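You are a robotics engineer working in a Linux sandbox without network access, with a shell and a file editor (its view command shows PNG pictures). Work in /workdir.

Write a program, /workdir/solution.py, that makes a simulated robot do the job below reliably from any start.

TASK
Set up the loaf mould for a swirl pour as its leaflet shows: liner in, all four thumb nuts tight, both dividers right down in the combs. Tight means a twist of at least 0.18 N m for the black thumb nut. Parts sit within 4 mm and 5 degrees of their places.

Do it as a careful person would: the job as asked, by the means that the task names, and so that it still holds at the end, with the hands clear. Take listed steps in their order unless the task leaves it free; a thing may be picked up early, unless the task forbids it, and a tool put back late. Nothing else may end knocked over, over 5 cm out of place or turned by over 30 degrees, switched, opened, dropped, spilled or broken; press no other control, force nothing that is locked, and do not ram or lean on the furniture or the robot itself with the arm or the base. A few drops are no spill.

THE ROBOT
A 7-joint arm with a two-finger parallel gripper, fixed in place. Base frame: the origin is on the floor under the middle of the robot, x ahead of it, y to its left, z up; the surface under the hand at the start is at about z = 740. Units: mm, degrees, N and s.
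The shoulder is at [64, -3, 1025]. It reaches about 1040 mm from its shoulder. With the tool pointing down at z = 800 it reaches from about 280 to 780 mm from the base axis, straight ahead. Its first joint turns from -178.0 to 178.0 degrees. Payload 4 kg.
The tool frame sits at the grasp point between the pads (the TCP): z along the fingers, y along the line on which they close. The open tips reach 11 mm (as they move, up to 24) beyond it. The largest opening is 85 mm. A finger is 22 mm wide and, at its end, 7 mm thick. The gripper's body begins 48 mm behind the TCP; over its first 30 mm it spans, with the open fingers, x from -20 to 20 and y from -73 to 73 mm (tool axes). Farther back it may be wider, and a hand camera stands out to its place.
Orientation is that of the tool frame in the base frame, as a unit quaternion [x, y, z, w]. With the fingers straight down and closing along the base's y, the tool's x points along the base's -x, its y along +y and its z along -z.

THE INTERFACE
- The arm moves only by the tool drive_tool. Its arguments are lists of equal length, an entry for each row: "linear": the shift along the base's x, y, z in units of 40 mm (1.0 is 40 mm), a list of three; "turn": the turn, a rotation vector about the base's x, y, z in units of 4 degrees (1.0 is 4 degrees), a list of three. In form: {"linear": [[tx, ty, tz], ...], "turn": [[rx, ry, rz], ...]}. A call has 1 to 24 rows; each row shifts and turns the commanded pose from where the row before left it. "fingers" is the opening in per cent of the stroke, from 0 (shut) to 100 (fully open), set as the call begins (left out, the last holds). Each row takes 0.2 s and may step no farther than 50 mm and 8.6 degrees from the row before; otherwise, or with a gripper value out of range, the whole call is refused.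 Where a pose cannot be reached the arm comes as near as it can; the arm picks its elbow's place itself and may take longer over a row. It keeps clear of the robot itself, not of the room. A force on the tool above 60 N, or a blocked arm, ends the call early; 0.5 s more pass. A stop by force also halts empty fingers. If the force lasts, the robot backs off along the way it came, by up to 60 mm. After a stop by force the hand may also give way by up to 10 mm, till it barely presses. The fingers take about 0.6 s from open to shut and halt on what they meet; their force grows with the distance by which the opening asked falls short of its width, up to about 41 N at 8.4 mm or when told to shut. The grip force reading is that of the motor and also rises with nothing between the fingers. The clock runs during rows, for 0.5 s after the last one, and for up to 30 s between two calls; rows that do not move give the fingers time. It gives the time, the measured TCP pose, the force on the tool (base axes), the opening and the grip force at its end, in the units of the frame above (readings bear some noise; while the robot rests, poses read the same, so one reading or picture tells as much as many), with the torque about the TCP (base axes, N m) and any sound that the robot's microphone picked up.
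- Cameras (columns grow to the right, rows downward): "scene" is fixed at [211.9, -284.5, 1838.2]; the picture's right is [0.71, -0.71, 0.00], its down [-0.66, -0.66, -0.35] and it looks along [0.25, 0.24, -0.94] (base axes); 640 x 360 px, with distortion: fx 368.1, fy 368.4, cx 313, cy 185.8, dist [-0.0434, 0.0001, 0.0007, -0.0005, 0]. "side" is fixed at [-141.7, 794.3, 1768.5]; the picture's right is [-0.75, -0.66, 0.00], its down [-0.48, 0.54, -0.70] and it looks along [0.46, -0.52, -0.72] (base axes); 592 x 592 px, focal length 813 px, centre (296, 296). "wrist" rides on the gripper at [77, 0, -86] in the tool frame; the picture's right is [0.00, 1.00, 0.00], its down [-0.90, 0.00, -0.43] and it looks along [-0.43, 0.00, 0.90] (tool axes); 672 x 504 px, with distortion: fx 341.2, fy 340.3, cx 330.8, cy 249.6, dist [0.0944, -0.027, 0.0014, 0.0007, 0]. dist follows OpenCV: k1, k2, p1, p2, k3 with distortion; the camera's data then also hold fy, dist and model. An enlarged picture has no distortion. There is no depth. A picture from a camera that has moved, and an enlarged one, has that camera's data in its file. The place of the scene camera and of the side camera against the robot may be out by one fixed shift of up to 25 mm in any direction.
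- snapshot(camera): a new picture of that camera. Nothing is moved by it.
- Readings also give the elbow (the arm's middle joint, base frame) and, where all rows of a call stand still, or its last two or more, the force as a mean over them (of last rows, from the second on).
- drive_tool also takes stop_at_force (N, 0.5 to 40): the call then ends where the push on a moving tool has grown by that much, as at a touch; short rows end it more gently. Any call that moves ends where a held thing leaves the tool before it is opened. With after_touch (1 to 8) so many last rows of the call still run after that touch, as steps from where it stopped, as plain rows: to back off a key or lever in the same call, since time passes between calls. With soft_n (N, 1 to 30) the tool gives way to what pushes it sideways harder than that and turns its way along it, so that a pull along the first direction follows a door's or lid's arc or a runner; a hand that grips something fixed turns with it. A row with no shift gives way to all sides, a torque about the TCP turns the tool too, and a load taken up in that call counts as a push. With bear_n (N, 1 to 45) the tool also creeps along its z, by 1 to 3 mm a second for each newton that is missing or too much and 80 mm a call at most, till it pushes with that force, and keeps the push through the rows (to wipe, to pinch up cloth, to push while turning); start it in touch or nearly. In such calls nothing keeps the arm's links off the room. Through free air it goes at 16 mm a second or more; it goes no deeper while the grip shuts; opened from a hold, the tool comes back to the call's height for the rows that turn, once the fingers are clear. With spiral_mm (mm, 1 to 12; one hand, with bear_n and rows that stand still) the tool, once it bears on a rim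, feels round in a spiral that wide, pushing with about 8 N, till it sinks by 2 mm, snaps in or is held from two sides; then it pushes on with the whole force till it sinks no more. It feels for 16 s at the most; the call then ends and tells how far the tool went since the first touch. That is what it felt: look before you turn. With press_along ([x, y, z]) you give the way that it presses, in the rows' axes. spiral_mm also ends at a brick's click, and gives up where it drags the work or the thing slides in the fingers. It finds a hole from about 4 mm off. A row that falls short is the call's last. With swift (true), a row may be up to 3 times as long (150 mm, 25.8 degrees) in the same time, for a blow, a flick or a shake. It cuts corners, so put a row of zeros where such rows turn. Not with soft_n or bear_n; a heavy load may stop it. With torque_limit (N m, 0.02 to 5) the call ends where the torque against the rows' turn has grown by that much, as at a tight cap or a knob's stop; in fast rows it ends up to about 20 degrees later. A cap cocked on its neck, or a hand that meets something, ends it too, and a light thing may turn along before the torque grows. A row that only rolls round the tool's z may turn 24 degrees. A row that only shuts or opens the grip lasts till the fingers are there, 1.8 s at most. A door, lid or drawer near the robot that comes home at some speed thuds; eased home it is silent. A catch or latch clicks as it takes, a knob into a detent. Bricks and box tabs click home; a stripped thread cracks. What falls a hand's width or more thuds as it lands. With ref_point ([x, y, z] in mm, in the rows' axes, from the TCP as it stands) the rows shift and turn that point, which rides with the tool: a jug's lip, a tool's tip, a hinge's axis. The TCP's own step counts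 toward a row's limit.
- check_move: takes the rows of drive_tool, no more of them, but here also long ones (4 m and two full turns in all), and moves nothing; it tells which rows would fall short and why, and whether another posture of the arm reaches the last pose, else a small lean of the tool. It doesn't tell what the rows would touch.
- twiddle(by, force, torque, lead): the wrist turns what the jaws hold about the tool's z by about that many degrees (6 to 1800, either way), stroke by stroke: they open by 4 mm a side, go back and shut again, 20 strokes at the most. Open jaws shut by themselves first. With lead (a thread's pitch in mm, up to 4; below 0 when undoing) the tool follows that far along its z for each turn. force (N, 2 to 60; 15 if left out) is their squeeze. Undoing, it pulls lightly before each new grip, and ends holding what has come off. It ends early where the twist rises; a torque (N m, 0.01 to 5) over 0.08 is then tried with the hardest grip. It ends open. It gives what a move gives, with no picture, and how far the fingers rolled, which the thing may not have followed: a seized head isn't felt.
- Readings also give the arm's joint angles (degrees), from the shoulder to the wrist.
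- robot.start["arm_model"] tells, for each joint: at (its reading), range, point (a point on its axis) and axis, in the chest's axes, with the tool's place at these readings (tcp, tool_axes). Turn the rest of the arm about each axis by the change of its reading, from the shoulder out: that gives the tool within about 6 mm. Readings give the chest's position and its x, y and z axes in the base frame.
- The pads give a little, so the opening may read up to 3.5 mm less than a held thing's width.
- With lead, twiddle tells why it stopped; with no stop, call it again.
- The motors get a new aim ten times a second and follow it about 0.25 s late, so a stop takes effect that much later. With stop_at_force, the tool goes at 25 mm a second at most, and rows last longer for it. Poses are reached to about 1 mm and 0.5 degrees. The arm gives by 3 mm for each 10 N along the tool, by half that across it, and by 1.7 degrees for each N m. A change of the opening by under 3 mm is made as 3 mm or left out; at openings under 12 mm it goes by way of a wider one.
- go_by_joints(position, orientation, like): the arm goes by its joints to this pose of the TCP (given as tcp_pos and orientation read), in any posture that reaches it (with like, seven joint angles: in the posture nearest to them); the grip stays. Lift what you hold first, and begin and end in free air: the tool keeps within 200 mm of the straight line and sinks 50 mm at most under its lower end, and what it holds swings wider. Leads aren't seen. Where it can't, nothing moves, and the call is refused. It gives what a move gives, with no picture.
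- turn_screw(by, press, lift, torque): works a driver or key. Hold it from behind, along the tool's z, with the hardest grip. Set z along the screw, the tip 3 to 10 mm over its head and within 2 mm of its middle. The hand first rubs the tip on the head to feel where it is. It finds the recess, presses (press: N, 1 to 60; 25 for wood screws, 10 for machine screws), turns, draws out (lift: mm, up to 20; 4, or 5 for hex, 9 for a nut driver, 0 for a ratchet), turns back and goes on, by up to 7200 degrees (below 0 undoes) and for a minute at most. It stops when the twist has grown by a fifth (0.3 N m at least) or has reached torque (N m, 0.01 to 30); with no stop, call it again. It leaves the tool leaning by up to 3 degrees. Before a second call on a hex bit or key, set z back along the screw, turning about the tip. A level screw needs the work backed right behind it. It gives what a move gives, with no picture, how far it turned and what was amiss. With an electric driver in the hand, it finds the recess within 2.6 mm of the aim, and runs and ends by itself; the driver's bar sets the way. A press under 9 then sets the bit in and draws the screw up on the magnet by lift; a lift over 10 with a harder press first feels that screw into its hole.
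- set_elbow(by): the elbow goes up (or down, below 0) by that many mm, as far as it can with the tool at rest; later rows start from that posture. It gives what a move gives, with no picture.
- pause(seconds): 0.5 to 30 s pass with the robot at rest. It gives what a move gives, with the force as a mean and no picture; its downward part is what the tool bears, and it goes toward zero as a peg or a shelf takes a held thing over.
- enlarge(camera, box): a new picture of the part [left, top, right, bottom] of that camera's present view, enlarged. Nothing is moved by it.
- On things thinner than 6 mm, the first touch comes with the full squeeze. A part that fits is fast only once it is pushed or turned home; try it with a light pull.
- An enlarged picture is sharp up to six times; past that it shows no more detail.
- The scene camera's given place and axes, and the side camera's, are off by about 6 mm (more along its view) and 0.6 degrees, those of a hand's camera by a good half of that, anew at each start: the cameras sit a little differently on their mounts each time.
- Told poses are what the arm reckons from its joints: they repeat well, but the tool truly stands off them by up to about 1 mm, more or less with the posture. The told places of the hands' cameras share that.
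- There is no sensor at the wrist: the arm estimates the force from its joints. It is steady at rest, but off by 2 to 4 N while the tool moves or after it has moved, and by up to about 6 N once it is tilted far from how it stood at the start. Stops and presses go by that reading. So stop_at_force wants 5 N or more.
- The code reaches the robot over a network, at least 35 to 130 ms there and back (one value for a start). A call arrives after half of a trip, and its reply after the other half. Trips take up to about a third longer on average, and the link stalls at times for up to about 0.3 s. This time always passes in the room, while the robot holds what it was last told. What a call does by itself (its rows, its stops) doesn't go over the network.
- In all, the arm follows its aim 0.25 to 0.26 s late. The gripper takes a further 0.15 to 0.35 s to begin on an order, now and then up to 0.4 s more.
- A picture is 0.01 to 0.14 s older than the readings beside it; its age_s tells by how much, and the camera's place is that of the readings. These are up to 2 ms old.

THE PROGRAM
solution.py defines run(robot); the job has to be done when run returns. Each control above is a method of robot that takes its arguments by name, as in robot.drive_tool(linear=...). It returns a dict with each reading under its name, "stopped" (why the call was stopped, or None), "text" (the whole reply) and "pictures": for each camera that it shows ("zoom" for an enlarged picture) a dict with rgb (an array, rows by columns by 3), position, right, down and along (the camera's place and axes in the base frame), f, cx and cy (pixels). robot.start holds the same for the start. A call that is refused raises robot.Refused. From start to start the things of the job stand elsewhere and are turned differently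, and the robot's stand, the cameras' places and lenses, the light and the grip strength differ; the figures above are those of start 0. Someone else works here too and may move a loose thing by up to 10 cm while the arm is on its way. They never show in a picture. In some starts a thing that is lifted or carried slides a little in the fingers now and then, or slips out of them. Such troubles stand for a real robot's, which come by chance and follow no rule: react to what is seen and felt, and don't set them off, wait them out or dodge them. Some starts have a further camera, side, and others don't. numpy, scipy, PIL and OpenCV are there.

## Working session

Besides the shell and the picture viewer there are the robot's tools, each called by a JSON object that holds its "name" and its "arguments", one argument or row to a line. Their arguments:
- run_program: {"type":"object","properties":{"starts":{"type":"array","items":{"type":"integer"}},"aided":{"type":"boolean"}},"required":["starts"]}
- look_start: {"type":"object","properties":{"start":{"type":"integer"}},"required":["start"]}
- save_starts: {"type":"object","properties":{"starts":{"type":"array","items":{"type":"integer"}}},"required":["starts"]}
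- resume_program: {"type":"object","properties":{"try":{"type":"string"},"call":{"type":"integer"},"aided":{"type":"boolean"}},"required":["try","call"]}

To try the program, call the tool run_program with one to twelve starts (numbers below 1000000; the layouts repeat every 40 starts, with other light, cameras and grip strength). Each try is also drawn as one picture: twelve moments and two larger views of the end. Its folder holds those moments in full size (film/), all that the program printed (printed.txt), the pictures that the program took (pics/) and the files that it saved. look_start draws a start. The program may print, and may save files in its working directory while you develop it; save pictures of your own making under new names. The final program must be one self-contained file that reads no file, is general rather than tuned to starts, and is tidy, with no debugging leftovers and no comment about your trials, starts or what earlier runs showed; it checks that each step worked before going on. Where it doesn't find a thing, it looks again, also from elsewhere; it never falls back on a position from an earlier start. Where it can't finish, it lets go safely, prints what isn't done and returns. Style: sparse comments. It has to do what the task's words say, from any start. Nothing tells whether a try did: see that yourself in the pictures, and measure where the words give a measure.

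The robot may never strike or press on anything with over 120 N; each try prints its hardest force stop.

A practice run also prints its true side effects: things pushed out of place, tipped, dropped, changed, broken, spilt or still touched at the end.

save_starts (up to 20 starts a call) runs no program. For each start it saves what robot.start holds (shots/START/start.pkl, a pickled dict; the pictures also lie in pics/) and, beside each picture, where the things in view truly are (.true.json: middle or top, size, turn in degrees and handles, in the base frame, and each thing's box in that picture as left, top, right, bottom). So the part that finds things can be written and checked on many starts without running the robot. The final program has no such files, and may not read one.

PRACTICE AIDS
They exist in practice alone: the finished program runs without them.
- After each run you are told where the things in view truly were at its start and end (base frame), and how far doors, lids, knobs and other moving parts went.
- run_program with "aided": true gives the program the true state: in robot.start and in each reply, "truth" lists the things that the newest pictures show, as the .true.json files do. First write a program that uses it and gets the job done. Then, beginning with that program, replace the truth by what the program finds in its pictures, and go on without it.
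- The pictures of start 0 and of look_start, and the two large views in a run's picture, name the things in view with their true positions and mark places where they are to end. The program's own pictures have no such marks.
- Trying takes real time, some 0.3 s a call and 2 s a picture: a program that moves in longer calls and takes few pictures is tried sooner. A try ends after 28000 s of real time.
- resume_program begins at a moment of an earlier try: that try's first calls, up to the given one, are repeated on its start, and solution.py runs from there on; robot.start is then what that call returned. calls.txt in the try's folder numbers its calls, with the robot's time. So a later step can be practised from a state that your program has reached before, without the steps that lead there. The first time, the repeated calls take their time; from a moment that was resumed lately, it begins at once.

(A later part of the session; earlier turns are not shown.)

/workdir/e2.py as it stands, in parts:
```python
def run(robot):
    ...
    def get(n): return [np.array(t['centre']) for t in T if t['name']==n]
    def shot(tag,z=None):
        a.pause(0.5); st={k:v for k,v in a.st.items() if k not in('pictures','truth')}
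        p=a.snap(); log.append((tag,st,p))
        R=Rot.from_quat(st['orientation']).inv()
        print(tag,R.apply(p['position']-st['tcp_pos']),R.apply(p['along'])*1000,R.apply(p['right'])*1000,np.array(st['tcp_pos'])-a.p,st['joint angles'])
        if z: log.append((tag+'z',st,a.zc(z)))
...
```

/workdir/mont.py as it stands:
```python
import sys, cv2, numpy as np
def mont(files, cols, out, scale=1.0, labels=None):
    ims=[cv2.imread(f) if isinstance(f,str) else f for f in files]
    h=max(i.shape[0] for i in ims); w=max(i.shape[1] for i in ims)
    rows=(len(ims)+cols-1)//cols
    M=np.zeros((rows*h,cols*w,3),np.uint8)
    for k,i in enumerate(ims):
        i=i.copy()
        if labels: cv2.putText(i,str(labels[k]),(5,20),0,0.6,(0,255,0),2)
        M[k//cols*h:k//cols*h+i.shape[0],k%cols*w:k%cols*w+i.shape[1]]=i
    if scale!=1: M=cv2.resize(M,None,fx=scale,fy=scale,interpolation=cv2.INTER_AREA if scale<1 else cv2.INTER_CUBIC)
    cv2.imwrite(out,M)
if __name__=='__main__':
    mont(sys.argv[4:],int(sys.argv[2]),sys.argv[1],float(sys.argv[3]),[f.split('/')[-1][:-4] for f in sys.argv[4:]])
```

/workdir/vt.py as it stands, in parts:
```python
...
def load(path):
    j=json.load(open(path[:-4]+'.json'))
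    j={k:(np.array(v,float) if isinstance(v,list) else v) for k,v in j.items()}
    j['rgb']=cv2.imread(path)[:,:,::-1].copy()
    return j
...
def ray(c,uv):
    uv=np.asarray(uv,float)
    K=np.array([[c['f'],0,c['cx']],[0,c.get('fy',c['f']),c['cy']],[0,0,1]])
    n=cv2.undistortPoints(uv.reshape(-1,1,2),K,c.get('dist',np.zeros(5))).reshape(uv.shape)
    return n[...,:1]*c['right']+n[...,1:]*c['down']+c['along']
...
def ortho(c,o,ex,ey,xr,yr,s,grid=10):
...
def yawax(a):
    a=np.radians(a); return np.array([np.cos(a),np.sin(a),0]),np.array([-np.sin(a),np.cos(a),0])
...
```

{"name": "run_program", "arguments": {
  "starts": [0,1,26,21],
  "aided": true
}}

```text
start 0: the program ran to its end; ended at 67 s after 50 calls; force stops 0; side effects: none; picture: runs/005_start0/film.png
truly, at the start (base frame, mm): grooved mould base middle [476.0, -32.0, 798.0], turned -95.0 degrees; purple mould liner middle [452.0, -275.0, 787.0], turned -90.0 degrees; long mould wall middle [419.0, 380.0, 789.0], turned 1.0 degrees; short mould wall middle [356.0, 186.0, 785.0], turned -89.0 degrees; red comb clamp middle [369.0, -373.0, 758.0], turned -90.0 degrees; swirl divider middle [420.0, 284.0, 801.0], turned 1.0 degrees; long mould wall middle [419.0, 330.0, 789.0], turned 1.0 degrees; short mould wall middle [486.0, 188.0, 785.0], turned -89.0 degrees; red comb clamp middle [535.0, -373.0, 758.0], turned -90.0 degrees; swirl divider middle [420.0, 239.0, 801.0], turned 1.0 degrees; black thumb nut middle [364.0, -438.0, 758.0], turned -76.0 degrees; black thumb nut middle [417.0, -447.0, 758.0], turned 0.0 degrees; black thumb nut middle [499.0, -483.0, 752.0], turned 162.0 degrees; black thumb nut middle [558.0, -487.0, 750.0], turned -63.0 degrees;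 slotted parts board middle [420.0, 282.0, 753.0], turned -89.0 degrees
truly, at the end (base frame, mm): grooved mould base middle [476.0, -32.0, 798.0], turned -95.0 degrees; purple mould liner middle [452.0, -275.0, 787.0], turned -90.0 degrees; long mould wall middle [419.0, 380.0, 789.0], turned 1.0 degrees; short mould wall middle [356.0, 186.0, 785.0], turned -89.0 degrees; red comb clamp middle [369.0, -373.0, 758.0], turned -90.0 degrees; swirl divider middle [420.0, 284.0, 801.0], turned 1.0 degrees; long mould wall middle [419.0, 330.0, 789.0], turned 1.0 degrees; short mould wall middle [486.0, 188.0, 785.0], turned -89.0 degrees; red comb clamp middle [535.0, -373.0, 758.0], turned -90.0 degrees; swirl divider middle [420.0, 239.0, 801.0], turned 1.0 degrees; black thumb nut middle [364.0, -438.0, 758.0], turned -76.0 degrees; black thumb nut middle [417.0, -447.0, 758.0], turned 0.0 degrees; black thumb nut middle [499.0, -483.0, 752.0], turned 162.0 degrees; black thumb nut middle [558.0, -487.0, 750.0], turned -63.0 degrees; fittings board middle [452.0, -350.0, 745.0], turned -90.0 degrees; carton leaflet middle [791.0, -250.0, 873.0], turned -90.0 degrees
over [ 77.16   0.4  -86.24] [-430.38    1.2   902.65] [   1.15 1000.     -0.78] [-0.7  0.8  0.3] [12.8, -9.7, 21.5, 101.0, -0.4, 62.9, 9.2]
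b0 [ 77.25   0.35 -86.29] [-432.01    1.21  901.88] [   0.3 1000.    -1.1] [-1.5  0.7 -0.8] [10.7, 20.7, 20.7, 101.5, -8.6, 59.3, 13.2]
b-90 [ 77.3   -0.43 -86.4 ] [-430.1     1.44  902.8 ] [  -0.01 1000.     -1.63] [-1.5  1.1 -0.9] [25.9, 23.5, 42.2, 102.0, -17.8, 61.3, -67.4]
b-160 [ 76.26  -0.67 -86.38] [-428.97   -0.06  903.3 ] [  -0.59 1000.     -0.28] [-1.6  1.  -0.2] [37.1, 29.1, 61.3, 102.1, -28.1, 65.7, -126.7]
b90 [ 76.3    0.37 -86.7 ] [-431.1     1.03  902.4 ] [   1.47 1000.01   -0.43] [-0.9  0.6 -0.5] [-3.8, 20.5, 1.0, 100.5, -0.4, 59.2, 95.1]
btop [ 77.45   0.52 -86.01] [-431.81    0.77  901.98] [  -0.42 1000.02   -1.05] [-1.77  0.4   0.34] [2.3, 3.0, 10.8, 130.9, -12.4, 21.4, 19.0]
bt50 [ 77.39   0.52 -86.11] [-430.34    0.55  902.7 ] [   1.07 1000.01   -0.1 ] [50.37  1.3  21.51] [0.1, -0.5, 9.3, 142.7, -43.8, 6.9, 51.5]
br25 [ 77.17   0.34 -86.65] [-430.99    0.3   902.33] [   0.36 1000.03   -0.15] [51.11  1.33 21.29] [-26.9, 37.1, -2.3, 76.0, -18.9, 80.7, 37.1]
br-25 [ 77.18   0.68 -85.91] [-431.5     0.54  902.07] [  -0.34 1000.09   -0.76] [51.01  1.87 22.59] [26.5, 34.2, 12.0, 81.6, 15.8, 75.2, -28.4]
rack [ 77.47   0.63 -86.25] [-430.68   -0.11  902.55] [   0.36 1000.01    0.29] [50.9  0.  20.8] [41.4, 17.5, 1.8, 81.3, 5.3, 74.6, -40.9]
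rack2 [ 77.41   1.   -86.14] [-431.8     0.1   901.94] [  -0.12 1000.     -0.07] [50.7  0.1 21. ] [33.7, 44.3, -1.2, 52.7, -8.7, 96.9, -34.7]
rack3 [ 77.02   0.26 -86.52] [-430.66    1.47  902.47] [   1.66 1000.04   -0.92] [50.9 -0.4 20.4] [20.6, 22.8, -1.9, 88.8, -9.4, 66.9, -16.0]
fit [ 77.45   0.62 -86.08] [-430.67    0.76  902.53] [   0.63 1000.     -0.51] [51.2  1.  22.2] [-37.2, 29.6, 16.5, 69.5, -15.2, 76.9, 54.1]
fit2 [ 77.41   0.47 -86.46] [-431.85   -0.12  902.  ] [   0.8  1000.05    0.51] [51.   0.2 21.9] [-24.0, 34.1, 23.9, 79.6, -13.3, 71.0, 18.7]
fit3 [ 77.83  -0.51 -86.11] [-431.01   -0.11  902.38] [   0.68 1000.01    0.42] [50.9  0.3 22.5] [-21.9, 38.6, 40.3, 77.5, -20.7, 65.6, -28.5]

start 1: the program ran to its end; ended at 67 s after 50 calls; force stops 0; side effects: none; picture: runs/005_start1/film.png
truly, at the start (base frame, mm): grooved mould base middle [624.0, -38.0, 798.0], turned -89.0 degrees; purple mould liner middle [574.0, -274.0, 787.0], turned -90.0 degrees; long mould wall middle [588.0, 390.0, 789.0], turned -4.0 degrees; short mould wall middle [511.0, 201.0, 785.0], turned -94.0 degrees; red comb clamp middle [490.0, -372.0, 758.0], turned -90.0 degrees; swirl divider middle [582.0, 294.0, 801.0], turned -4.0 degrees; long mould wall middle [585.0, 340.0, 789.0], turned -4.0 degrees; short mould wall middle [641.0, 193.0, 785.0], turned -94.0 degrees; red comb clamp middle [656.0, -372.0, 758.0], turned -90.0 degrees; swirl divider middle [579.0, 249.0, 801.0], turned -4.0 degrees; black thumb nut middle [492.0, -482.0, 753.0], turned -179.0 degrees; black thumb nut middle [567.0, -484.0, 750.0], turned -95.0 degrees; black thumb nut middle [629.0, -468.0, 758.0], turned -177.0 degrees; black thumb nut middle [678.0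, -447.0, 758.0], turned 0.0 degrees; slotted parts board middle [582.0, 292.0, 753.0], turned -94.0 degrees
truly, at the end (base frame, mm): grooved mould base middle [624.0, -38.0, 798.0], turned -89.0 degrees; purple mould liner middle [574.0, -274.0, 787.0], turned -90.0 degrees; long mould wall middle [588.0, 390.0, 789.0], turned -4.0 degrees; short mould wall middle [511.0, 201.0, 785.0], turned -94.0 degrees; red comb clamp middle [490.0, -372.0, 758.0], turned -90.0 degrees; swirl divider middle [582.0, 294.0, 801.0], turned -4.0 degrees; long mould wall middle [585.0, 340.0, 789.0], turned -4.0 degrees; short mould wall middle [641.0, 193.0, 785.0], turned -94.0 degrees; red comb clamp middle [656.0, -372.0, 758.0], turned -90.0 degrees; swirl divider middle [579.0, 249.0, 801.0], turned -4.0 degrees; black thumb nut middle [492.0, -482.0, 753.0], turned -179.0 degrees; black thumb nut middle [567.0, -484.0, 750.0], turned -95.0 degrees; black thumb nut middle [629.0, -468.0, 758.0], turned -177.0 degrees; black thumb nut middle [678.0, -447.0, 758.0], turned 0.0 degrees; fittings board middle [574.0, -349.0, 745.0], turned -90.0 degrees
over [ 77.36   0.32 -85.99] [-429.7    -0.54  902.98] [  -0.49 1000.01    0.24] [ 0.7 -0.5 -0.6] [13.0, -9.4, 22.2, 100.8, -0.9, 62.9, 10.2]
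b0 [ 77.32   0.4  -86.04] [-430.93    0.13  902.34] [  -1.08 1000.01   -0.7 ] [ 0.8 -0.7  0.4] [7.1, 39.6, 21.3, 69.1, -13.8, 73.4, 13.7]
b-90 [ 77.22  -0.53 -86.59] [-429.38   -0.73  903.1 ] [  -0.8  1000.01    0.44] [ 0.9 -0.3 -0.7] [16.7, 43.4, 42.2, 68.9, -28.0, 77.8, -66.9]
b-160 [ 76.34  -0.52 -86.45] [-430.88   -0.5   902.31] [ -2.45 999.99  -0.54] [ 0.5 -0.8 -1.1] [23.0, 47.8, 58.1, 69.8, -39.3, 82.1, -129.6]
b90 [ 76.53   0.57 -86.32] [-429.97   -1.23  902.84] [  -1.21 1000.01    0.75] [ 0.8 -1.3 -0.7] [-4.0, 39.1, 0.0, 68.4, 0.1, 72.3, 94.0]
btop [ 77.2    0.21 -86.2 ] [-430.14    0.16  902.76] [  -1.15 1000.     -0.72] [ 0.33 -0.6  -0.26] [7.3, 21.2, 17.3, 106.9, -19.9, 28.7, 23.1]
bt50 [ 77.34   0.06 -86.18] [-429.21    1.76  903.19] [   0.72 1000.01   -1.63] [ 0.37 -1.1  -0.19] [-46.0, 28.1, -46.8, 144.3, -18.2, -36.7, 32.3]
br25 [ 77.55   0.41 -86.32] [-430.33    1.02  902.69] [   0.7  1000.     -0.82] [-0.09 -0.57  0.49] [-43.7, 45.1, -33.0, 74.8, -6.7, 60.3, 26.6]
br-25 [ 77.55   0.23 -85.93] [-431.85    1.25  901.95] [ -1.78 999.93  -2.16] [ 0.51 -0.73 -0.01] [20.2, 37.2, 2.4, 82.4, 32.1, 59.1, -38.1]
rack [ 77.59   0.2  -86.06] [-430.19    0.35  902.74] [  -0.71 1000.     -0.73] [ 0.8 -1.2  0.4] [34.4, 22.4, -6.7, 83.1, 22.7, 56.6, -49.8]
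rack2 [ 76.95   0.57 -86.49] [-429.52   -0.11  903.09] [  -1.59 1000.     -0.61] [ 0.5 -1.1 -0.1] [30.0, 48.8, -11.1, 46.0, 8.6, 85.6, -38.0]
rack3 [ 77.22   0.42 -86.3 ] [-429.4    -0.15  903.1 ] [  0.42 999.95   0.39] [ 0.6 -0.5 -0.1] [9.4, 28.6, -18.9, 87.6, 8.2, 47.5, -28.1]
fit [ 77.45   0.31 -85.95] [-430.24    0.61  902.72] [  -0.99 1000.     -1.15] [1.4 0.5 0.5] [-59.3, 31.2, -19.7, 77.2, -8.9, 54.9, 47.9]
fit2 [ 77.6    0.   -86.35] [-429.97    0.7   902.86] [ -0.62 999.98  -1.17] [1.3 0.7 0.5] [-35.4, 31.1, -1.9, 89.3, 0.0, 44.4, 3.9]
fit3 [ 77.26  -0.27 -86.01] [-429.77   -0.43  902.9 ] [  -0.57 1000.01    0.21] [ 0.8 -0.2  0.5] [-16.7, 39.4, 27.2, 81.0, 3.8, 47.6, -56.2]

start 26: the program ran to its end; ended at 67 s after 50 calls; force stops 0; side effects: none; picture: runs/005_start26/film.png
truly, at the start (base frame, mm): grooved mould base middle [504.0, -131.0, 798.0], turned -96.0 degrees; purple mould liner middle [502.0, -375.0, 787.0], turned -90.0 degrees; long mould wall middle [518.0, 299.0, 789.0], turned -6.0 degrees; short mould wall middle [434.0, 114.0, 785.0], turned -96.0 degrees; red comb clamp middle [419.0, -473.0, 758.0], turned -90.0 degrees; swirl divider middle [509.0, 204.0, 801.0], turned -6.0 degrees; long mould wall middle [513.0, 250.0, 789.0], turned -6.0 degrees; short mould wall middle [563.0, 101.0, 785.0], turned -96.0 degrees; red comb clamp middle [585.0, -473.0, 758.0], turned -90.0 degrees; swirl divider middle [504.0, 159.0, 801.0], turned -6.0 degrees; black thumb nut middle [397.0, -547.0, 758.0], turned 0.0 degrees; black thumb nut middle [458.0, -553.0, 758.0], turned 134.0 degrees; black thumb nut middle [560.0, -587.0, 750.0], turned -7.0 degrees; black thumb nut middle [582.0, -537.0, 758.0],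 turned 88.0 degrees; fittings board middle [502.0, -450.0, 745.0], turned -90.0 degrees; carton leaflet middle [841.0, -350.0, 873.0], turned -90.0 degrees
truly, at the end (base frame, mm): grooved mould base middle [504.0, -131.0, 798.0], turned -96.0 degrees; purple mould liner middle [502.0, -375.0, 787.0], turned -90.0 degrees; long mould wall middle [518.0, 299.0, 789.0], turned -6.0 degrees; short mould wall middle [434.0, 114.0, 785.0], turned -96.0 degrees; red comb clamp middle [419.0, -473.0, 758.0], turned -90.0 degrees; swirl divider middle [509.0, 204.0, 801.0], turned -6.0 degrees; long mould wall middle [513.0, 250.0, 789.0], turned -6.0 degrees; short mould wall middle [563.0, 101.0, 785.0], turned -96.0 degrees; red comb clamp middle [585.0, -473.0, 758.0], turned -90.0 degrees; swirl divider middle [504.0, 159.0, 801.0], turned -6.0 degrees; black thumb nut middle [397.0, -547.0, 758.0], turned 0.0 degrees; black thumb nut middle [458.0, -553.0, 758.0], turned 134.0 degrees; black thumb nut middle [560.0, -587.0, 750.0], turned -7.0 degrees; black thumb nut middle [582.0, -537.0, 758.0], turned 88.0 degrees; fittings board middle [502.0, -450.0, 745.0], turned -90.0 degrees; carton leaflet middle [841.0, -350.0, 873.0], turned -90.0 degrees
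over [ 76.67  -0.8  -86.42] [-432.13   -0.6   901.81] [   0.73 1000.      1.02] [ 1.3  1.1 -0.5] [-12.8, -8.2, 0.7, 100.5, -6.4, 62.8, 15.3]
b0 [ 76.82  -0.59 -86.24] [-432.61   -0.05  901.53] [   0.19 1000.01    0.21] [ 0.8  1.4 -0.8] [-16.5, 25.9, 0.1, 91.8, -0.4, 62.0, 16.9]
b-90 [ 76.38   0.13 -86.41] [-430.42    2.23  902.61] [   1.6  1000.     -1.75] [ 1.1  1.9 -0.6] [-1.8, 26.5, 21.7, 92.4, -10.8, 62.9, -63.7]
b-160 [ 76.74   0.75 -86.43] [-428.65    2.02  903.49] [   0.56 1000.04   -2.02] [ 1.1  1.5 -0.8] [9.4, 29.2, 39.2, 92.7, -19.8, 65.2, -125.5]
b90 [ 77.24  -0.42 -86.58] [-430.06   -1.89  902.79] [   0.02 1000.      2.2 ] [ 1.3  1.4 -0.5] [-30.3, 27.9, -20.8, 90.9, 10.6, 63.3, 96.8]
btop [ 76.64  -0.41 -86.62] [-430.19   -0.36  902.74] [   0.07 1000.      0.43] [ 0.73  1.8  -0.26] [-33.1, 10.7, -9.2, 122.1, -20.4, 25.2, 41.1]
bt50 [ 76.73  -0.67 -86.64] [-430.24    0.01  902.71] [   0.32 1000.02    0.13] [22.57  0.4   9.01] [-100.5, 37.5, -84.8, 145.2, -54.8, -20.3, 90.1]
br25 [ 76.92  -0.81 -86.21] [-432.8    -1.58  901.49] [  -1.06 1000.      1.33] [23.21  0.33  9.79] [-50.3, 41.9, -23.7, 73.8, -9.6, 74.5, 39.0]
br-25 [ 76.62  -0.71 -86.61] [-430.18    0.98  902.73] [  1.67 999.96  -0.23] [23.31  0.37 10.09] [13.6, 26.3, 5.7, 98.4, 27.9, 55.6, -29.7]
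rack [ 76.71  -0.69 -86.3 ] [-430.78    0.44  902.45] [   1.55 1000.01    0.26] [22.8  0.2  9.3] [25.4, 12.8, -6.2, 92.4, 12.6, 59.2, -36.2]
rack2 [ 76.66  -0.69 -86.33] [-432.7    -0.19  901.56] [   1.41 1000.01    0.89] [23.3 -0.1  9.4] [23.3, 39.0, -7.9, 63.3, 1.6, 83.9, -30.2]
rack3 [ 76.89  -0.77 -86.27] [-432.73   -0.83  901.54] [ -0.12 999.93   0.82] [23.1  1.   9.5] [3.8, 21.9, -10.7, 93.7, -5.1, 55.0, -9.0]
fit [ 77.    -1.07 -86.29] [-431.77   -0.41  901.99] [   1.15 1000.01    1.06] [22.4  1.6  9.4] [-55.2, 38.5, 0.7, 57.6, -16.2, 73.7, 58.5]
fit2 [ 76.22  -0.36 -86.5 ] [-430.78    0.42  902.43] [   1.21 1000.02    0.15] [23.   0.8  9.7] [-38.9, 38.0, 12.1, 73.5, -11.1, 61.9, 22.6]
fit3 [ 76.38  -0.28 -86.66] [-430.96    2.87  902.34] [   3.03 1000.     -1.81] [22.6  1.6  9.8] [-29.8, 44.9, 33.6, 67.7, -14.3, 58.3, -32.1]

start 21: the program ran to its end; ended at 67 s after 50 calls; force stops 0; side effects: none; picture: runs/005_start21/film.png
truly, at the start (base frame, mm): grooved mould base middle [457.0, -34.0, 798.0], turned -87.0 degrees; purple mould liner middle [461.0, -278.0, 787.0], turned -87.0 degrees; long mould wall middle [515.0, 402.0, 789.0], turned -7.0 degrees; short mould wall middle [427.0, 218.0, 785.0], turned -97.0 degrees; red comb clamp middle [384.0, -379.0, 758.0], turned -87.0 degrees; swirl divider middle [503.0, 307.0, 801.0], turned -7.0 degrees; long mould wall middle [509.0, 352.0, 789.0], turned -7.0 degrees; short mould wall middle [556.0, 203.0, 785.0], turned -97.0 degrees; red comb clamp middle [549.0, -371.0, 758.0], turned -87.0 degrees; swirl divider middle [498.0, 262.0, 801.0], turned -7.0 degrees; black thumb nut middle [383.0, -513.0, 747.0], turned 29.0 degrees; black thumb nut middle [443.0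, -477.0, 758.0], turned -158.0 degrees; black thumb nut middle [509.0, -437.0, 758.0], turned -87.0 degrees; black thumb nut middle [591.0, -493.0, 753.0], turned 1.0 degrees; slotted parts board middle [503.0, 305.0, 753.0], turned -97.0 degrees; loaf mould leaflet middle [791.0, 190.0, 873.0], turned -90.0 degrees
truly, at the end (base frame, mm): grooved mould base middle [457.0, -34.0, 798.0], turned -87.0 degrees; purple mould liner middle [461.0, -278.0, 787.0], turned -87.0 degrees; long mould wall middle [515.0, 402.0, 789.0], turned -7.0 degrees; short mould wall middle [427.0, 218.0, 785.0], turned -97.0 degrees; red comb clamp middle [384.0, -379.0, 758.0], turned -87.0 degrees; swirl divider middle [503.0, 307.0, 801.0], turned -7.0 degrees; long mould wall middle [509.0, 352.0, 789.0], turned -7.0 degrees; short mould wall middle [556.0, 203.0, 785.0], turned -97.0 degrees; red comb clamp middle [549.0, -371.0, 758.0], turned -87.0 degrees; swirl divider middle [498.0, 262.0, 801.0], turned -7.0 degrees; black thumb nut middle [383.0, -513.0, 747.0], turned 29.0 degrees; black thumb nut middle [443.0, -477.0, 758.0], turned -158.0 degrees; black thumb nut middle [509.0, -437.0, 758.0], turned -87.0 degrees; black thumb nut middle [591.0, -493.0, 753.0], turned 1.0 degrees; fittings board middle [465.0, -353.0, 745.0], turned -87.0 degrees; carton leaflet middle [791.0, -250.0, 873.0], turned -90.0 degrees
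over [ 76.35  -0.39 -86.4 ] [-430.28   -1.28  902.71] [   1.24 1000.01    2.04] [-0.8  0.5 -0.2] [-58.2, -9.8, -34.8, 99.9, -17.0, 64.9, 26.8]
b0 [ 76.78  -0.65 -86.35] [-431.21   -1.53  902.24] [   0.8  1000.01    2.11] [-0.9  0.4 -0.9] [-35.9, 24.0, -42.7, 103.0, 18.8, 60.2, -13.6]
b-90 [ 76.18   0.09 -86.31] [-431.43    1.35  902.11] [   2.27 1000.01   -0.42] [-0.8  0.4 -1.1] [-20.4, 19.7, -20.3, 103.5, 7.8, 58.1, -92.7]
b-160 [ 77.18   0.73 -86.45] [-430.19    0.06  902.71] [ -0.11 999.99  -0.06] [-0.6  0.3 -1. ] [-9.2, 18.5, -5.3, 103.8, 1.8, 57.8, -156.7]
b90 [ 77.5   -0.27 -86.5 ] [-429.6     0.75  903.  ] [   0.91 1000.     -0.37] [-0.7  0.  -0.3] [-49.0, 33.9, -67.2, 102.6, 34.1, 66.7, 60.9]
btop [ 76.6   -0.6  -86.53] [-431.36   -0.95  902.18] [   1.09 1000.      1.57] [-0.97 -0.6   0.44] [-67.1, 4.6, -60.2, 131.7, 1.5, 20.7, 6.6]
bt50 [ 76.72  -0.43 -86.82] [-429.54   -0.33  902.99] [   0.58 1000.01    0.59] [47.17 -0.5  20.51] [-110.4, 7.5, -100.1, 144.7, 4.0, 3.1, 8.6]
br25 [ 76.2   -0.55 -86.21] [-429.74    0.04  902.87] [   1.18 1000.03    0.55] [48.11 -0.07 20.59] [-52.8, 42.6, -46.9, 80.4, 6.8, 75.3, 16.9]
br-25 [ 76.43  -0.02 -86.34] [-429.77   -1.33  902.93] [  0.87 999.93   1.89] [47.11 -0.23 20.99] [3.5, 33.7, -26.7, 86.8, 35.2, 79.5, -46.5]
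rack [ 76.48  -0.4  -86.65] [-430.87   -0.6   902.36] [   0.17 1000.      0.74] [47.4 -0.8 20.2] [16.8, 31.7, -37.7, 66.0, 26.6, 81.8, -51.5]
rack2 [ 76.34  -0.32 -86.35] [-429.37   -1.17  903.16] [   1.26 1000.      1.88] [47.2 -0.9 20.3] [28.3, 63.5, -34.8, 16.2, 21.1, 115.1, -41.3]
rack3 [ 76.38  -0.52 -86.07] [-429.52   -0.5   903.11] [  1.98 999.95   1.48] [48.  -0.2 19.8] [-1.3, 38.9, -43.2, 72.2, 17.8, 72.9, -35.7]
fit [ 76.63  -0.31 -86.34] [-432.17   -1.07  901.77] [   0.34 1000.      1.37] [47.6 -0.1 21.4] [-69.3, 35.9, -43.9, 67.9, 19.3, 76.5, 29.9]
fit2 [ 76.28  -0.3  -86.37] [-431.04    0.36  902.31] [   1.25 1000.01    0.23] [46.6 -0.5 21.3] [-55.7, 37.0, -31.3, 78.3, 19.3, 70.8, -7.0]
fit3 [ 76.39   0.3  -86.44] [-430.51    0.2   902.63] [   1.44 1000.      0.45] [46.6 -0.8 21.4] [-51.0, 36.0, -12.9, 75.9, 16.3, 63.5, -55.6]
```

```bash
cd /workdir; ls runs/005_start1; python3 - <<'E'
import pickle
from mont import mont
ims=[];lab=[]
for s,tags in ((1,['over','b0','b90']),(26,['over','rack','rack2']),(21,['fit','fit2','fit3'])):
    log,T=pickle.load(open(f'runs/005_start{s}/log.pkl','rb'))
    for t,st,p in log:
        if t in tags: ims.append(p['rgb'][:,:,::-1]); lab.append(f'{s} {t}')
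mont(ims,3,'v/a.png',1,lab)
E
```

```text
calls.txt
film
film.png
log.pkl
pics
printed.txt
solution.py
```

View /workdir/v/a.png

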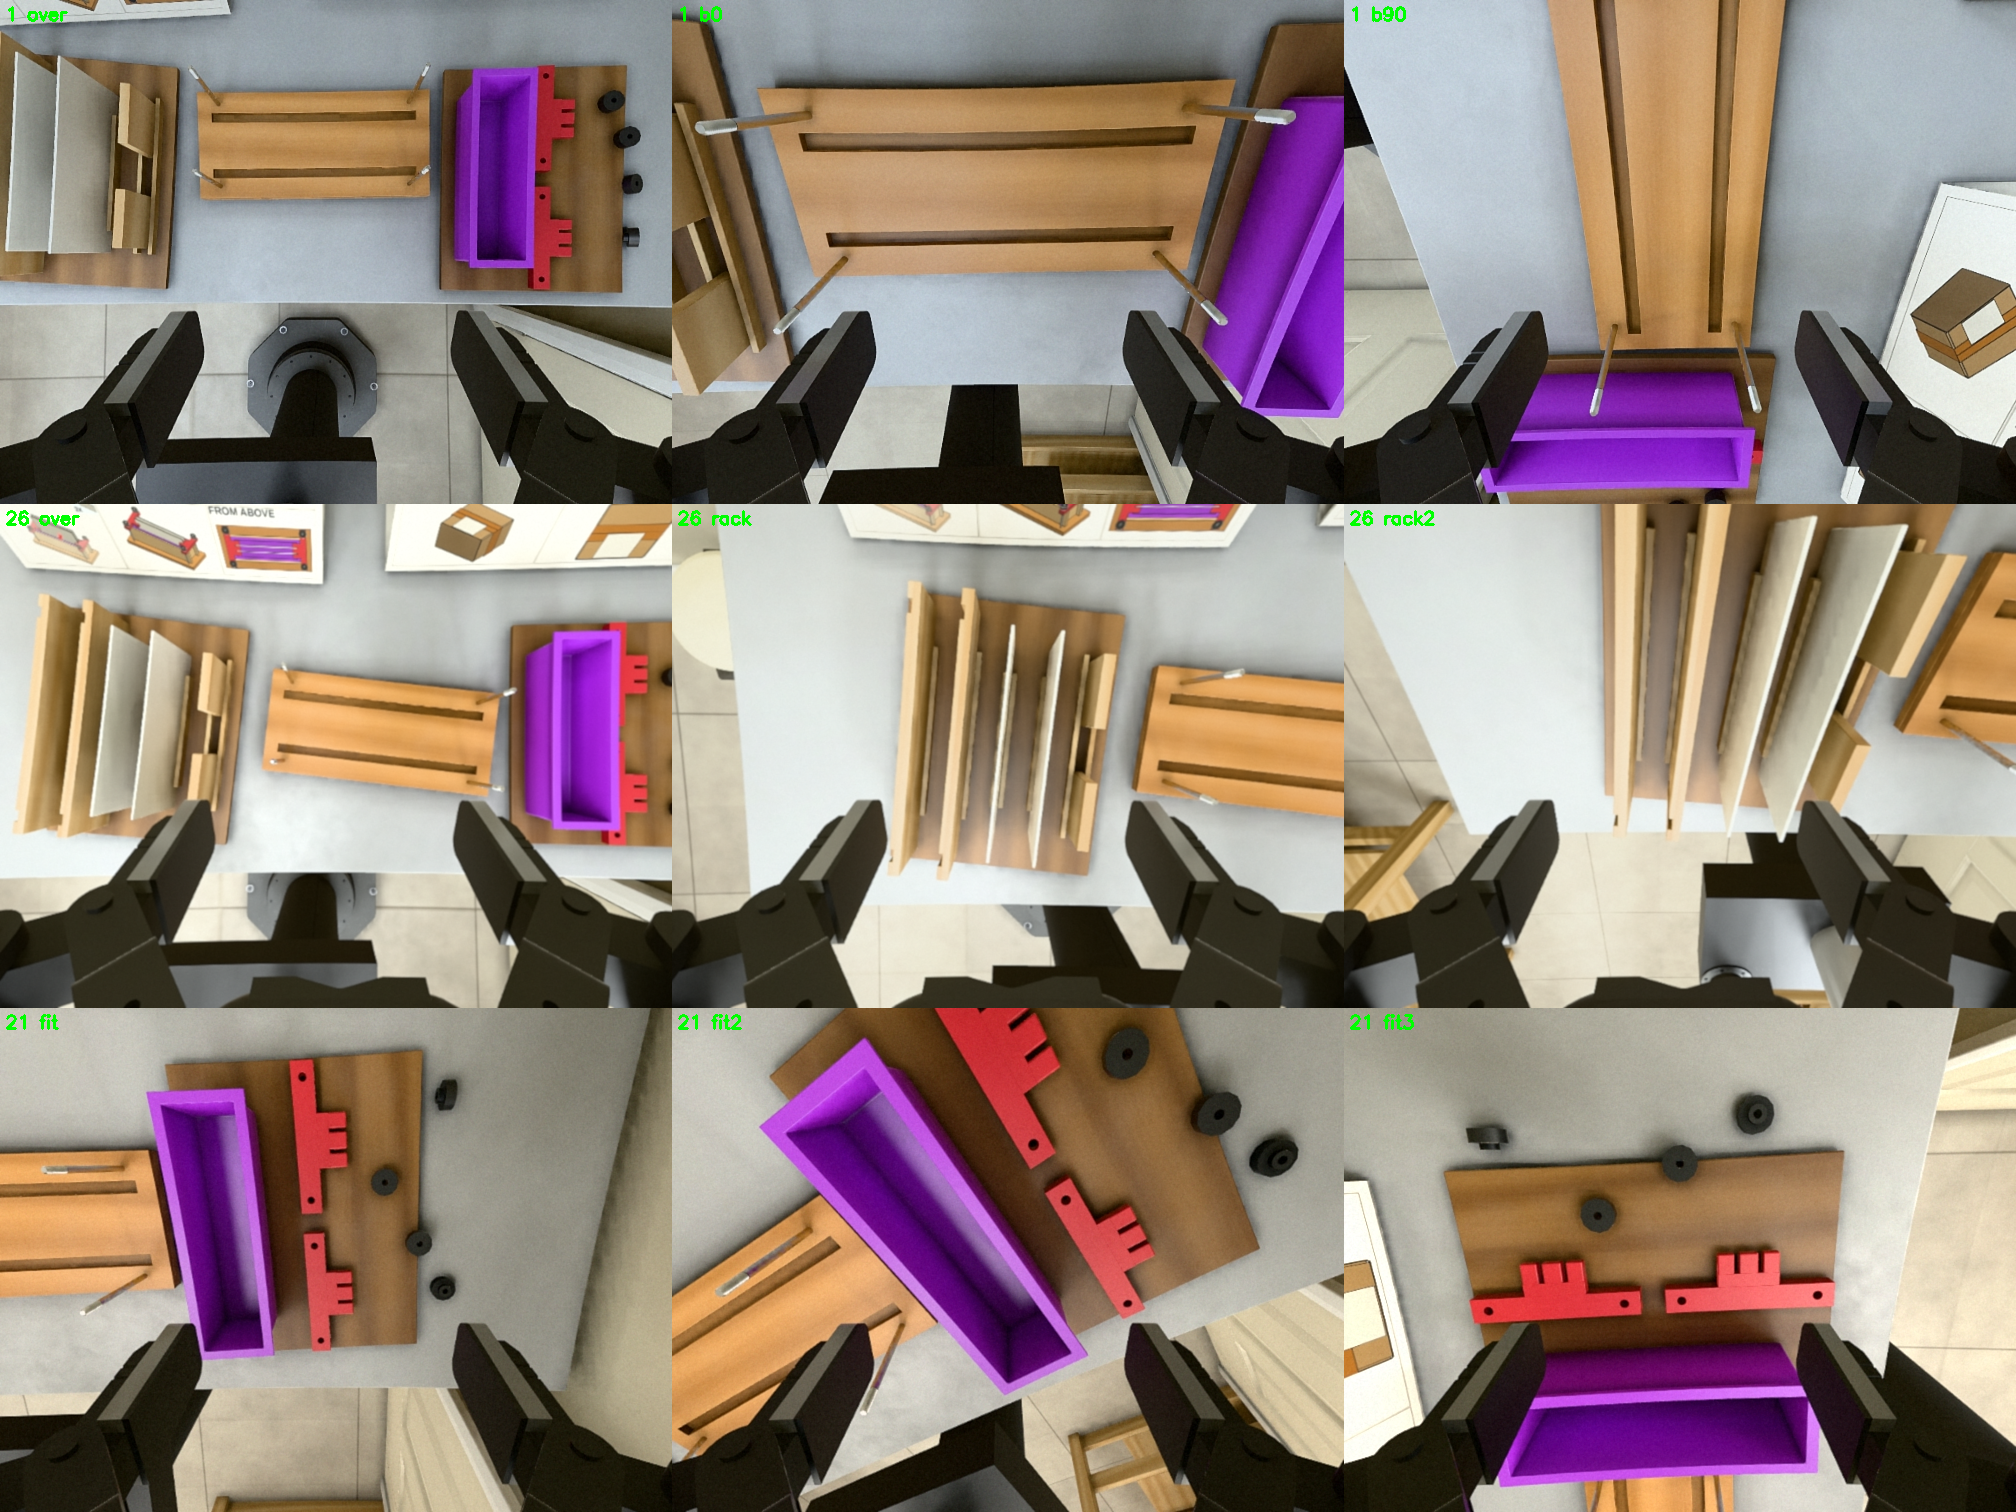

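```bash
mkdir -p /workdir/src; cd /workdir; cat > src/a_geom.py <<'E'
import cv2
import numpy as np
from scipy.ndimage import gaussian_filter1d, map_coordinates
from scipy.optimize import least_squares
from scipy.spatial.transform import Rotation


# ---------------------------------------------------------------- frames (mm, degrees)

def frame(p=(0, 0, 0), turn=(0, 0, 0)):
    T = np.eye(4)
    T[:3, :3] = cv2.Rodrigues(np.radians(np.asarray(turn, float)))[0]
    T[:3, 3] = p
    return T


def shift(x, y, z):
    return frame((x, y, z))


def rx(a):
    return frame(turn=(a, 0, 0))


def ry(a):
    return frame(turn=(0, a, 0))


def rz(a):
    return frame(turn=(0, 0, a))


def inv(T):
    out = np.eye(4)
    out[:3, :3] = T[:3, :3].T
    out[:3, 3] = -T[:3, :3].T @ T[:3, 3]
    return out


def apply(T, points):
    return np.asarray(points, float) @ T[:3, :3].T + T[:3, 3]


def turn_of(T):
    return np.degrees(Rotation.from_matrix(T[:3, :3]).as_rotvec())


def yaw_of(T):
    return np.degrees(np.arctan2(T[1, 0] - T[0, 1], T[0, 0] + T[1, 1]))


def tilt_of(T):
    return np.degrees(np.arccos(np.clip(T[2, 2], -1, 1)))


def wrap(a):
    return (a + 180) % 360 - 180


def norm(v):
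    return np.linalg.norm(v, axis=-1)


def unit(v):
    return v / np.maximum(norm(v), 1e-9)[..., None]


def at(T, p):
    out = T.copy()
    out[:3, 3] = p
    return out


def box(x, y, z):
    return np.sort(np.array([x, y, z], float), axis=1).T

E
cat > geo1.py <<'E'
import pickle,sys
exec(open('src/a_geom.py').read())
np.set_printoptions(precision=2,suppress=True,linewidth=200)
MOUNT=np.eye(4); MOUNT[:3,0]=[0,1,0]; MOUNT[:3,2]=unit(np.array([-0.4307,0,0.9025])); MOUNT[:3,1]=np.cross(MOUNT[:3,2],MOUNT[:3,0]); MOUNT[:3,3]=[76.85,0,-86.35]
class V:
    def __init__(s,pic):
        s.rgb=pic['rgb'].astype(np.float32); T=np.eye(4); T[:3,:3]=Rotation.from_matrix(np.c_[pic['right'],pic['down'],pic['along']]).as_matrix(); T[:3,3]=pic['position']; s.told=T
        s.f=np.array([pic['f'],pic.get('fy',pic['f'])]); s.c=np.array([pic['cx'],pic['cy']]); s.dist=pic.get('dist',np.zeros(5))
    def proj(s,P,cam,off=0,fs=1):
        Q=apply(inv(cam),P); x,y=Q[...,0]/Q[...,2],Q[...,1]/Q[...,2]
        k1,k2,p1,p2,k3=s.dist; r2=np.minimum(x*x+y*y,2); g=1+r2*(k1+r2*(k2+r2*k3))
        return np.stack([x*g+2*p1*x*y+p2*(r2+2*x*x),y*g+p1*(r2+2*y*y)+2*p2*x*y],-1)*s.f*fs+s.c+off
def outline(poly,z,n):
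    P=[];O=[];I=[]
    poly=np.array(poly,float)
    for k,(a,b) in enumerate(zip(poly,np.roll(poly,-1,0))):
        t=unit(b-a); m=n[k%len(n)]
        for u in (np.arange(m)+1)/(m+1):
            P.append([*(a+(b-a)*u),z]); O.append([t[1],-t[0],0]); I.append(k)
    return np.array(P),np.array(O),np.array(I)
def rect(x0,x1,y0,y1): return [(x0,y0),(x1,y0),(x1,y1),(x0,y1)]
def base(q):
    L,y1,y2,hx,hy=q
    parts=[outline(rect(-hx,hx,-hy,hy),0,[40,20]),outline(rect(-L,L,y1,y2)[::-1],0,[40,4]),outline(rect(-L,L,-y2,-y1)[::-1],0,[40,4])]
    return np.vstack([p[0] for p in parts]),np.vstack([p[1] for p in parts]),np.concatenate([p[2]+4*i for i,p in enumerate(parts)])
def edges(v,img,P,O,cam,w,off=0,fs=1):
    Tn=np.cross([0,0,1],O)
    u=v.proj(P,cam,off,fs); t=unit(v.proj(P+0.5*Tn,cam,off,fs)-u); n=np.c_[t[:,1],-t[:,0]]
    n*=np.sign(((v.proj(P+0.5*O,cam,off,fs)-u)*n).sum(1))[:,None]
    ss=np.arange(-w-2,w+2.01,0.25)
    G=u[:,None,None]+ss[None,:,None,None]*n[:,None,None]+np.arange(-2,3)[None,None,:,None]*t[:,None,None]
    pr=map_coordinates(img,[G[...,1],G[...,0]],order=1,cval=np.nan).mean(2)
    d=-gaussian_filter1d(pr,2.5,axis=1,order=1)*4
    d=np.nan_to_num(d)
    sc=d*np.exp(-0.5*(ss/w)**2); sc[:,(abs(ss)>w)]=-1
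    pk=np.zeros_like(sc,bool); pk[:,1:-1]=(d[:,1:-1]>=d[:,:-2])&(d[:,1:-1]>d[:,2:]); sc[~pk]=-1
    k=np.clip(sc.argmax(1),1,len(ss)-2); r=np.arange(len(k))
    a,b,c=d[r,k-1],d[r,k],d[r,k+1]
    s=ss[k]+0.25*0.5*(a-c)/np.minimum(a-2*b+c,-1e-6)
    ok=(sc.max(1)>6)&np.isfinite(pr).all(1)
    return u+n*s[:,None],n,ok
if __name__=='__main__':
  for s in (0,1,26,21):
    log,T=pickle.load(open(f'runs/005_start{s}/log.pkl','rb'))
    b=[t for t in T if t['name'].startswith('grooved')][0]
    vs=[(t,V(p)) for t,st,p in log if t[0]=='b']
    n=len(vs)
    x=np.r_[b['centre'][0],b['centre'][1],758,0,0,b['yaw'],np.zeros(6),145.7,33,46,165,75,0,0,1,np.zeros(6*n)]
    def un(x): return frame(x[:3])@rx(x[3])@ry(x[4])@rz(x[5]),frame(x[6:9],x[9:12]),base(x[12:17])
    def cam(x,i,D): return vs[i][1].told@inv(MOUNT)@frame(x[20+6*i:23+6*i],x[23+6*i:26+6*i])@MOUNT@D
    for w in (10,6,3,2,1.5):
        B,D,(P,O,I)=un(x); M=[]
        for i,(t,v) in enumerate(vs):
            img=v.rgb@np.array([2,0,-1.],np.float32)
            m,nn,ok=edges(v,img,apply(B,P),O@B[:3,:3].T,cam(x,i,D),w*(v.f[0]/341)**.5,x[17:19],x[19])
            dark=cv2.dilate((v.rgb.max(2)<60).astype(np.uint8),np.ones((9,9)))
            ok&=map_coordinates(dark,[m[:,1],m[:,0]],order=0)==0
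            M.append((m,nn,ok))
        def res(x,split=False):
            B,D,(P,O,I)=un(x); P=apply(B,P)
            r=[((v.proj(P[ok],cam(x,i,D),x[17:19],x[19])-m[ok])*nn[ok]).sum(1) for i,((t,v),(m,nn,ok)) in enumerate(zip(vs,M))]
            if split: return r
            r=np.concatenate(r); c=w/5; r=np.sign(r)*np.sqrt(np.log1p((r/c)**2))*c/0.5
            return np.r_[r,(x[20:].reshape(-1,6)/[.3,.3,.3,.05,.05,.05]).ravel()*(1 if w<5 else 10),(x[15:17]-[165,75])*[100,0.1],x[17:19]/.5*(1 if w<5 else 10),(x[19]-1)/.003*(1 if w<5 else 10),x[6:9]/4,x[9:12]/.5]
        x=least_squares(res,x,x_scale='jac',max_nfev=8).x
    print(s,b['centre'],b['yaw'],'B',x[:6],'D',x[6:12],'shape',x[12:17],'off',x[17:19],round(x[19],4))
    for i,r in enumerate(res(x,True)): print('   ',vs[i][0],len(r),np.median(abs(r)).round(2),x[20+6*i:26+6*i])
    pickle.dump(x,open(f'v/cal{s}.pkl','wb'))
E
time python3 geo1.py
```

```text
0 [476.0, -32.0, 798.0] -95.0 B [476.16 -32.2  760.23  -0.05  -0.02 -95.46] D [-0.21 -0.24 -3.95  0.1  -0.33 -0.18] shape [145.84  32.97  46.05 165.    74.96] off [-0.32 -0.33] 1.0002
    b0 247 0.06 [ 0.01  0.   -0.   -0.    0.01 -0.  ]
    b0z 167 0.17 [0.04 0.08 0.2  0.01 0.01 0.02]
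    b-90 215 0.08 [ 0.05 -0.09 -0.11  0.    0.   -0.01]
    b-160 270 0.06 [ 0.   -0.02 -0.24  0.01 -0.01 -0.  ]
    b90 242 0.08 [ 0.09  0.04  0.09  0.    0.02 -0.02]
    btop 273 0.08 [ 0.01  0.02 -0.07 -0.   -0.    0.01]
    btopz 218 0.07 [ 0.05 -0.06  0.02 -0.    0.   -0.01]
    bt50 258 0.08 [-0.07  0.09  0.02  0.   -0.   -0.02]
    br25 251 0.05 [-0.16 -0.01  0.13 -0.01 -0.02  0.02]
    br-25 259 0.05 [-0.01 -0.04 -0.06  0.   -0.01  0.01]
1 [624.0, -38.0, 798.0] -89.0 B [624.85 -38.67 759.96  -0.05  -0.06 -88.94] D [0.79 0.21 3.44 0.17 0.25 0.09] shape [145.87  32.93  46.09 165.    74.92] off [-0.31 -0.24] 0.9999
    b0 210 0.08 [-0.02 -0.05 -0.07  0.01 -0.01  0.01]
    b0z 130 0.09 [-0.08  0.    0.26 -0.    0.01  0.01]
    b-90 203 0.08 [ 0.04 -0.04 -0.16  0.    0.01  0.01]
    b-160 255 0.07 [ 0.01  0.08 -0.04 -0.01 -0.   -0.  ]
    b90 204 0.08 [ 0.02 -0.02 -0.03  0.01  0.01 -0.01]
    btop 257 0.09 [ 0.11  0.15  0.   -0.01  0.   -0.01]
    btopz 151 0.08 [ 0.12  0.    0.23  0.    0.02 -0.01]
    bt50 267 0.09 [-0.19 -0.06  0.02  0.01 -0.01 -0.01]
    br25 204 0.07 [-0.17 -0.11 -0.18  0.01 -0.02 -0.  ]
    br-25 185 0.06 [ 0.13  0.05 -0.02 -0.02  0.    0.01]
26 [504.0, -131.0, 798.0] -96.0 B [ 502.87 -130.29  759.92    0.06    0.05  -96.3 ] D [-2.04  4.25 -1.15  0.12  0.35 -0.28] shape [145.69  33.04  45.94 165.    75.  ] off [-0.35 -0.25] 1.0004
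    b0 256 0.07 [-0.04  0.    0.1  -0.01  0.01 -0.  ]
    b0z 173 0.22 [ 0.05 -0.04  0.12  0.02  0.01  0.04]
    b-90 241 0.09 [ 0.03 -0.06 -0.19 -0.   -0.01  0.02]
    b-160 279 0.08 [ 0.04 -0.12 -0.27  0.01 -0.    0.  ]
    b90 247 0.08 [ 0.06  0.05 -0.04  0.    0.01 -0.02]
    btop 270 0.08 [ 0.15  0.04 -0.16  0.    0.   -0.01]
    btopz 232 0.06 [ 0.22 -0.02 -0.02  0.    0.02 -0.02]
    bt50 268 0.07 [-0.08  0.06  0.06 -0.    0.   -0.01]
    br25 251 0.06 [-0.33  0.15  0.44 -0.04 -0.02 -0.01]
    br-25 245 0.07 [-0.11 -0.08 -0.05  0.01 -0.01 -0.01]
21 [457.0, -34.0, 798.0] -87.0 B [456.71 -33.39 759.87   0.03  -0.01 -87.47] D [ 1.41 -1.28  4.89  0.09 -0.04  0.14] shape [145.81  32.96  46.07 165.    74.96] off [-0.25 -0.23] 1.0006
    b0 247 0.08 [-0.14  0.1   0.04 -0.01 -0.01  0.01]
    b0z 165 0.14 [-0.13  0.    0.33 -0.    0.    0.  ]
    b-90 232 0.07 [ 0.09  0.08 -0.03 -0.01  0.01  0.  ]
    b-160 282 0.06 [-0.11 -0.07 -0.01  0.01 -0.02 -0.01]
    b90 246 0.07 [ 0.   -0.09 -0.08  0.02  0.01 -0.02]
    btop 274 0.08 [ 0.11  0.06 -0.06 -0.01  0.01  0.01]
    btopz 244 0.08 [ 0.18  0.02  0.05 -0.    0.02  0.  ]
    bt50 264 0.09 [ 0.01  0.03  0.05  0.    0.01 -0.01]
    br25 268 0.06 [ 0.1   0.05  0.11 -0.02  0.01  0.  ]
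    br-25 269 0.06 [-0.12 -0.17 -0.36  0.02 -0.03  0.01]
real	0m28.553s
user	0m41.488s
sys	0m0.163s
```

```bash
cd /workdir; cat > cal.py <<'E'
from geo1 import *
from vt import *
def fixc(c,s):
    x=pickle.load(open(f'/workdir/v/cal{s}.pkl','rb'))
    T=V(c).told@frame(x[6:9],x[9:12]); c=dict(c)
    c['position']=T[:3,3]; c['right'],c['down'],c['along']=T[:3,:3].T; c['cx']+=x[17]; c['cy']+=x[18]
    return c
E
python3 - <<'E'
from cal import *
from mont import mont
d='runs/004_start0/pics/'
# zoom against plain picture: pixel convention
for a,b in (('020_wrist','021_zoom'),('034_wrist','035_zoom'),('049_wrist','050_zoom'),('038_wrist','039_zoom')):
    A=load(d+a+'.png');Z=load(d+b+'.png')
    for k in('position','right','down','along'): Z[k]=A[k]
    z=Z['f']/A['f']
    u,v=np.meshgrid(np.arange(331-int(250/z),331+int(250/z)),np.arange(250-int(180/z),250+int(130/z)))
    uv=proj(Z,A['position']+ray(A,np.stack([u,v],-1).astype(float))).astype(np.float32)
    zi=cv2.remap(cv2.GaussianBlur(Z['rgb'][:,:,0].astype(np.float32),(0,0),z*0.6),uv[...,0],uv[...,1],cv2.INTER_CUBIC)
    ai=A['rgb'][v,u,0].astype(np.float32)
    W=np.eye(2,3,dtype=np.float32)
    cv2.findTransformECC(ai,zi,W,cv2.MOTION_TRANSLATION)
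    print(z,W[:,2])
ex,ey=yawax(0)
c=ortho(fixc(load(d+'035_zoom.png'),0),[369,-373,765],ex,ey,(-65,65),(-30,30),12,5)
n=ortho(fixc(load(d+'039_zoom.png'),0),[364,-438,766],ex,ey,(-20,20),(-20,20),12,5)
l=ortho(fixc(load(d+'029_wrist.png'),0),[452,-275,824],ex,ey,(-130,130),(-45,45),6,10)
w=ortho(fixc(load(d+'050_zoom.png'),0),[419,330,828],*yawax(1),(-150,150),(-15,15),6,10)
M=np.zeros((720+540+180,2040,3),np.uint8); M[:720,:1560]=c[:720,:1560]; M[:480,1560:]=n; M[720:1260,:1560]=l; M[1260:,:1800]=w
cv2.imwrite('v/a.png',M)
E
```

```text
1.6304220398593199 [0.18 0.35]
2.323856975381008 [0.1  0.24]
1.3376318874560376 [0.11 0.32]
4.015826494724502 [ 0.21 -0.03]
```

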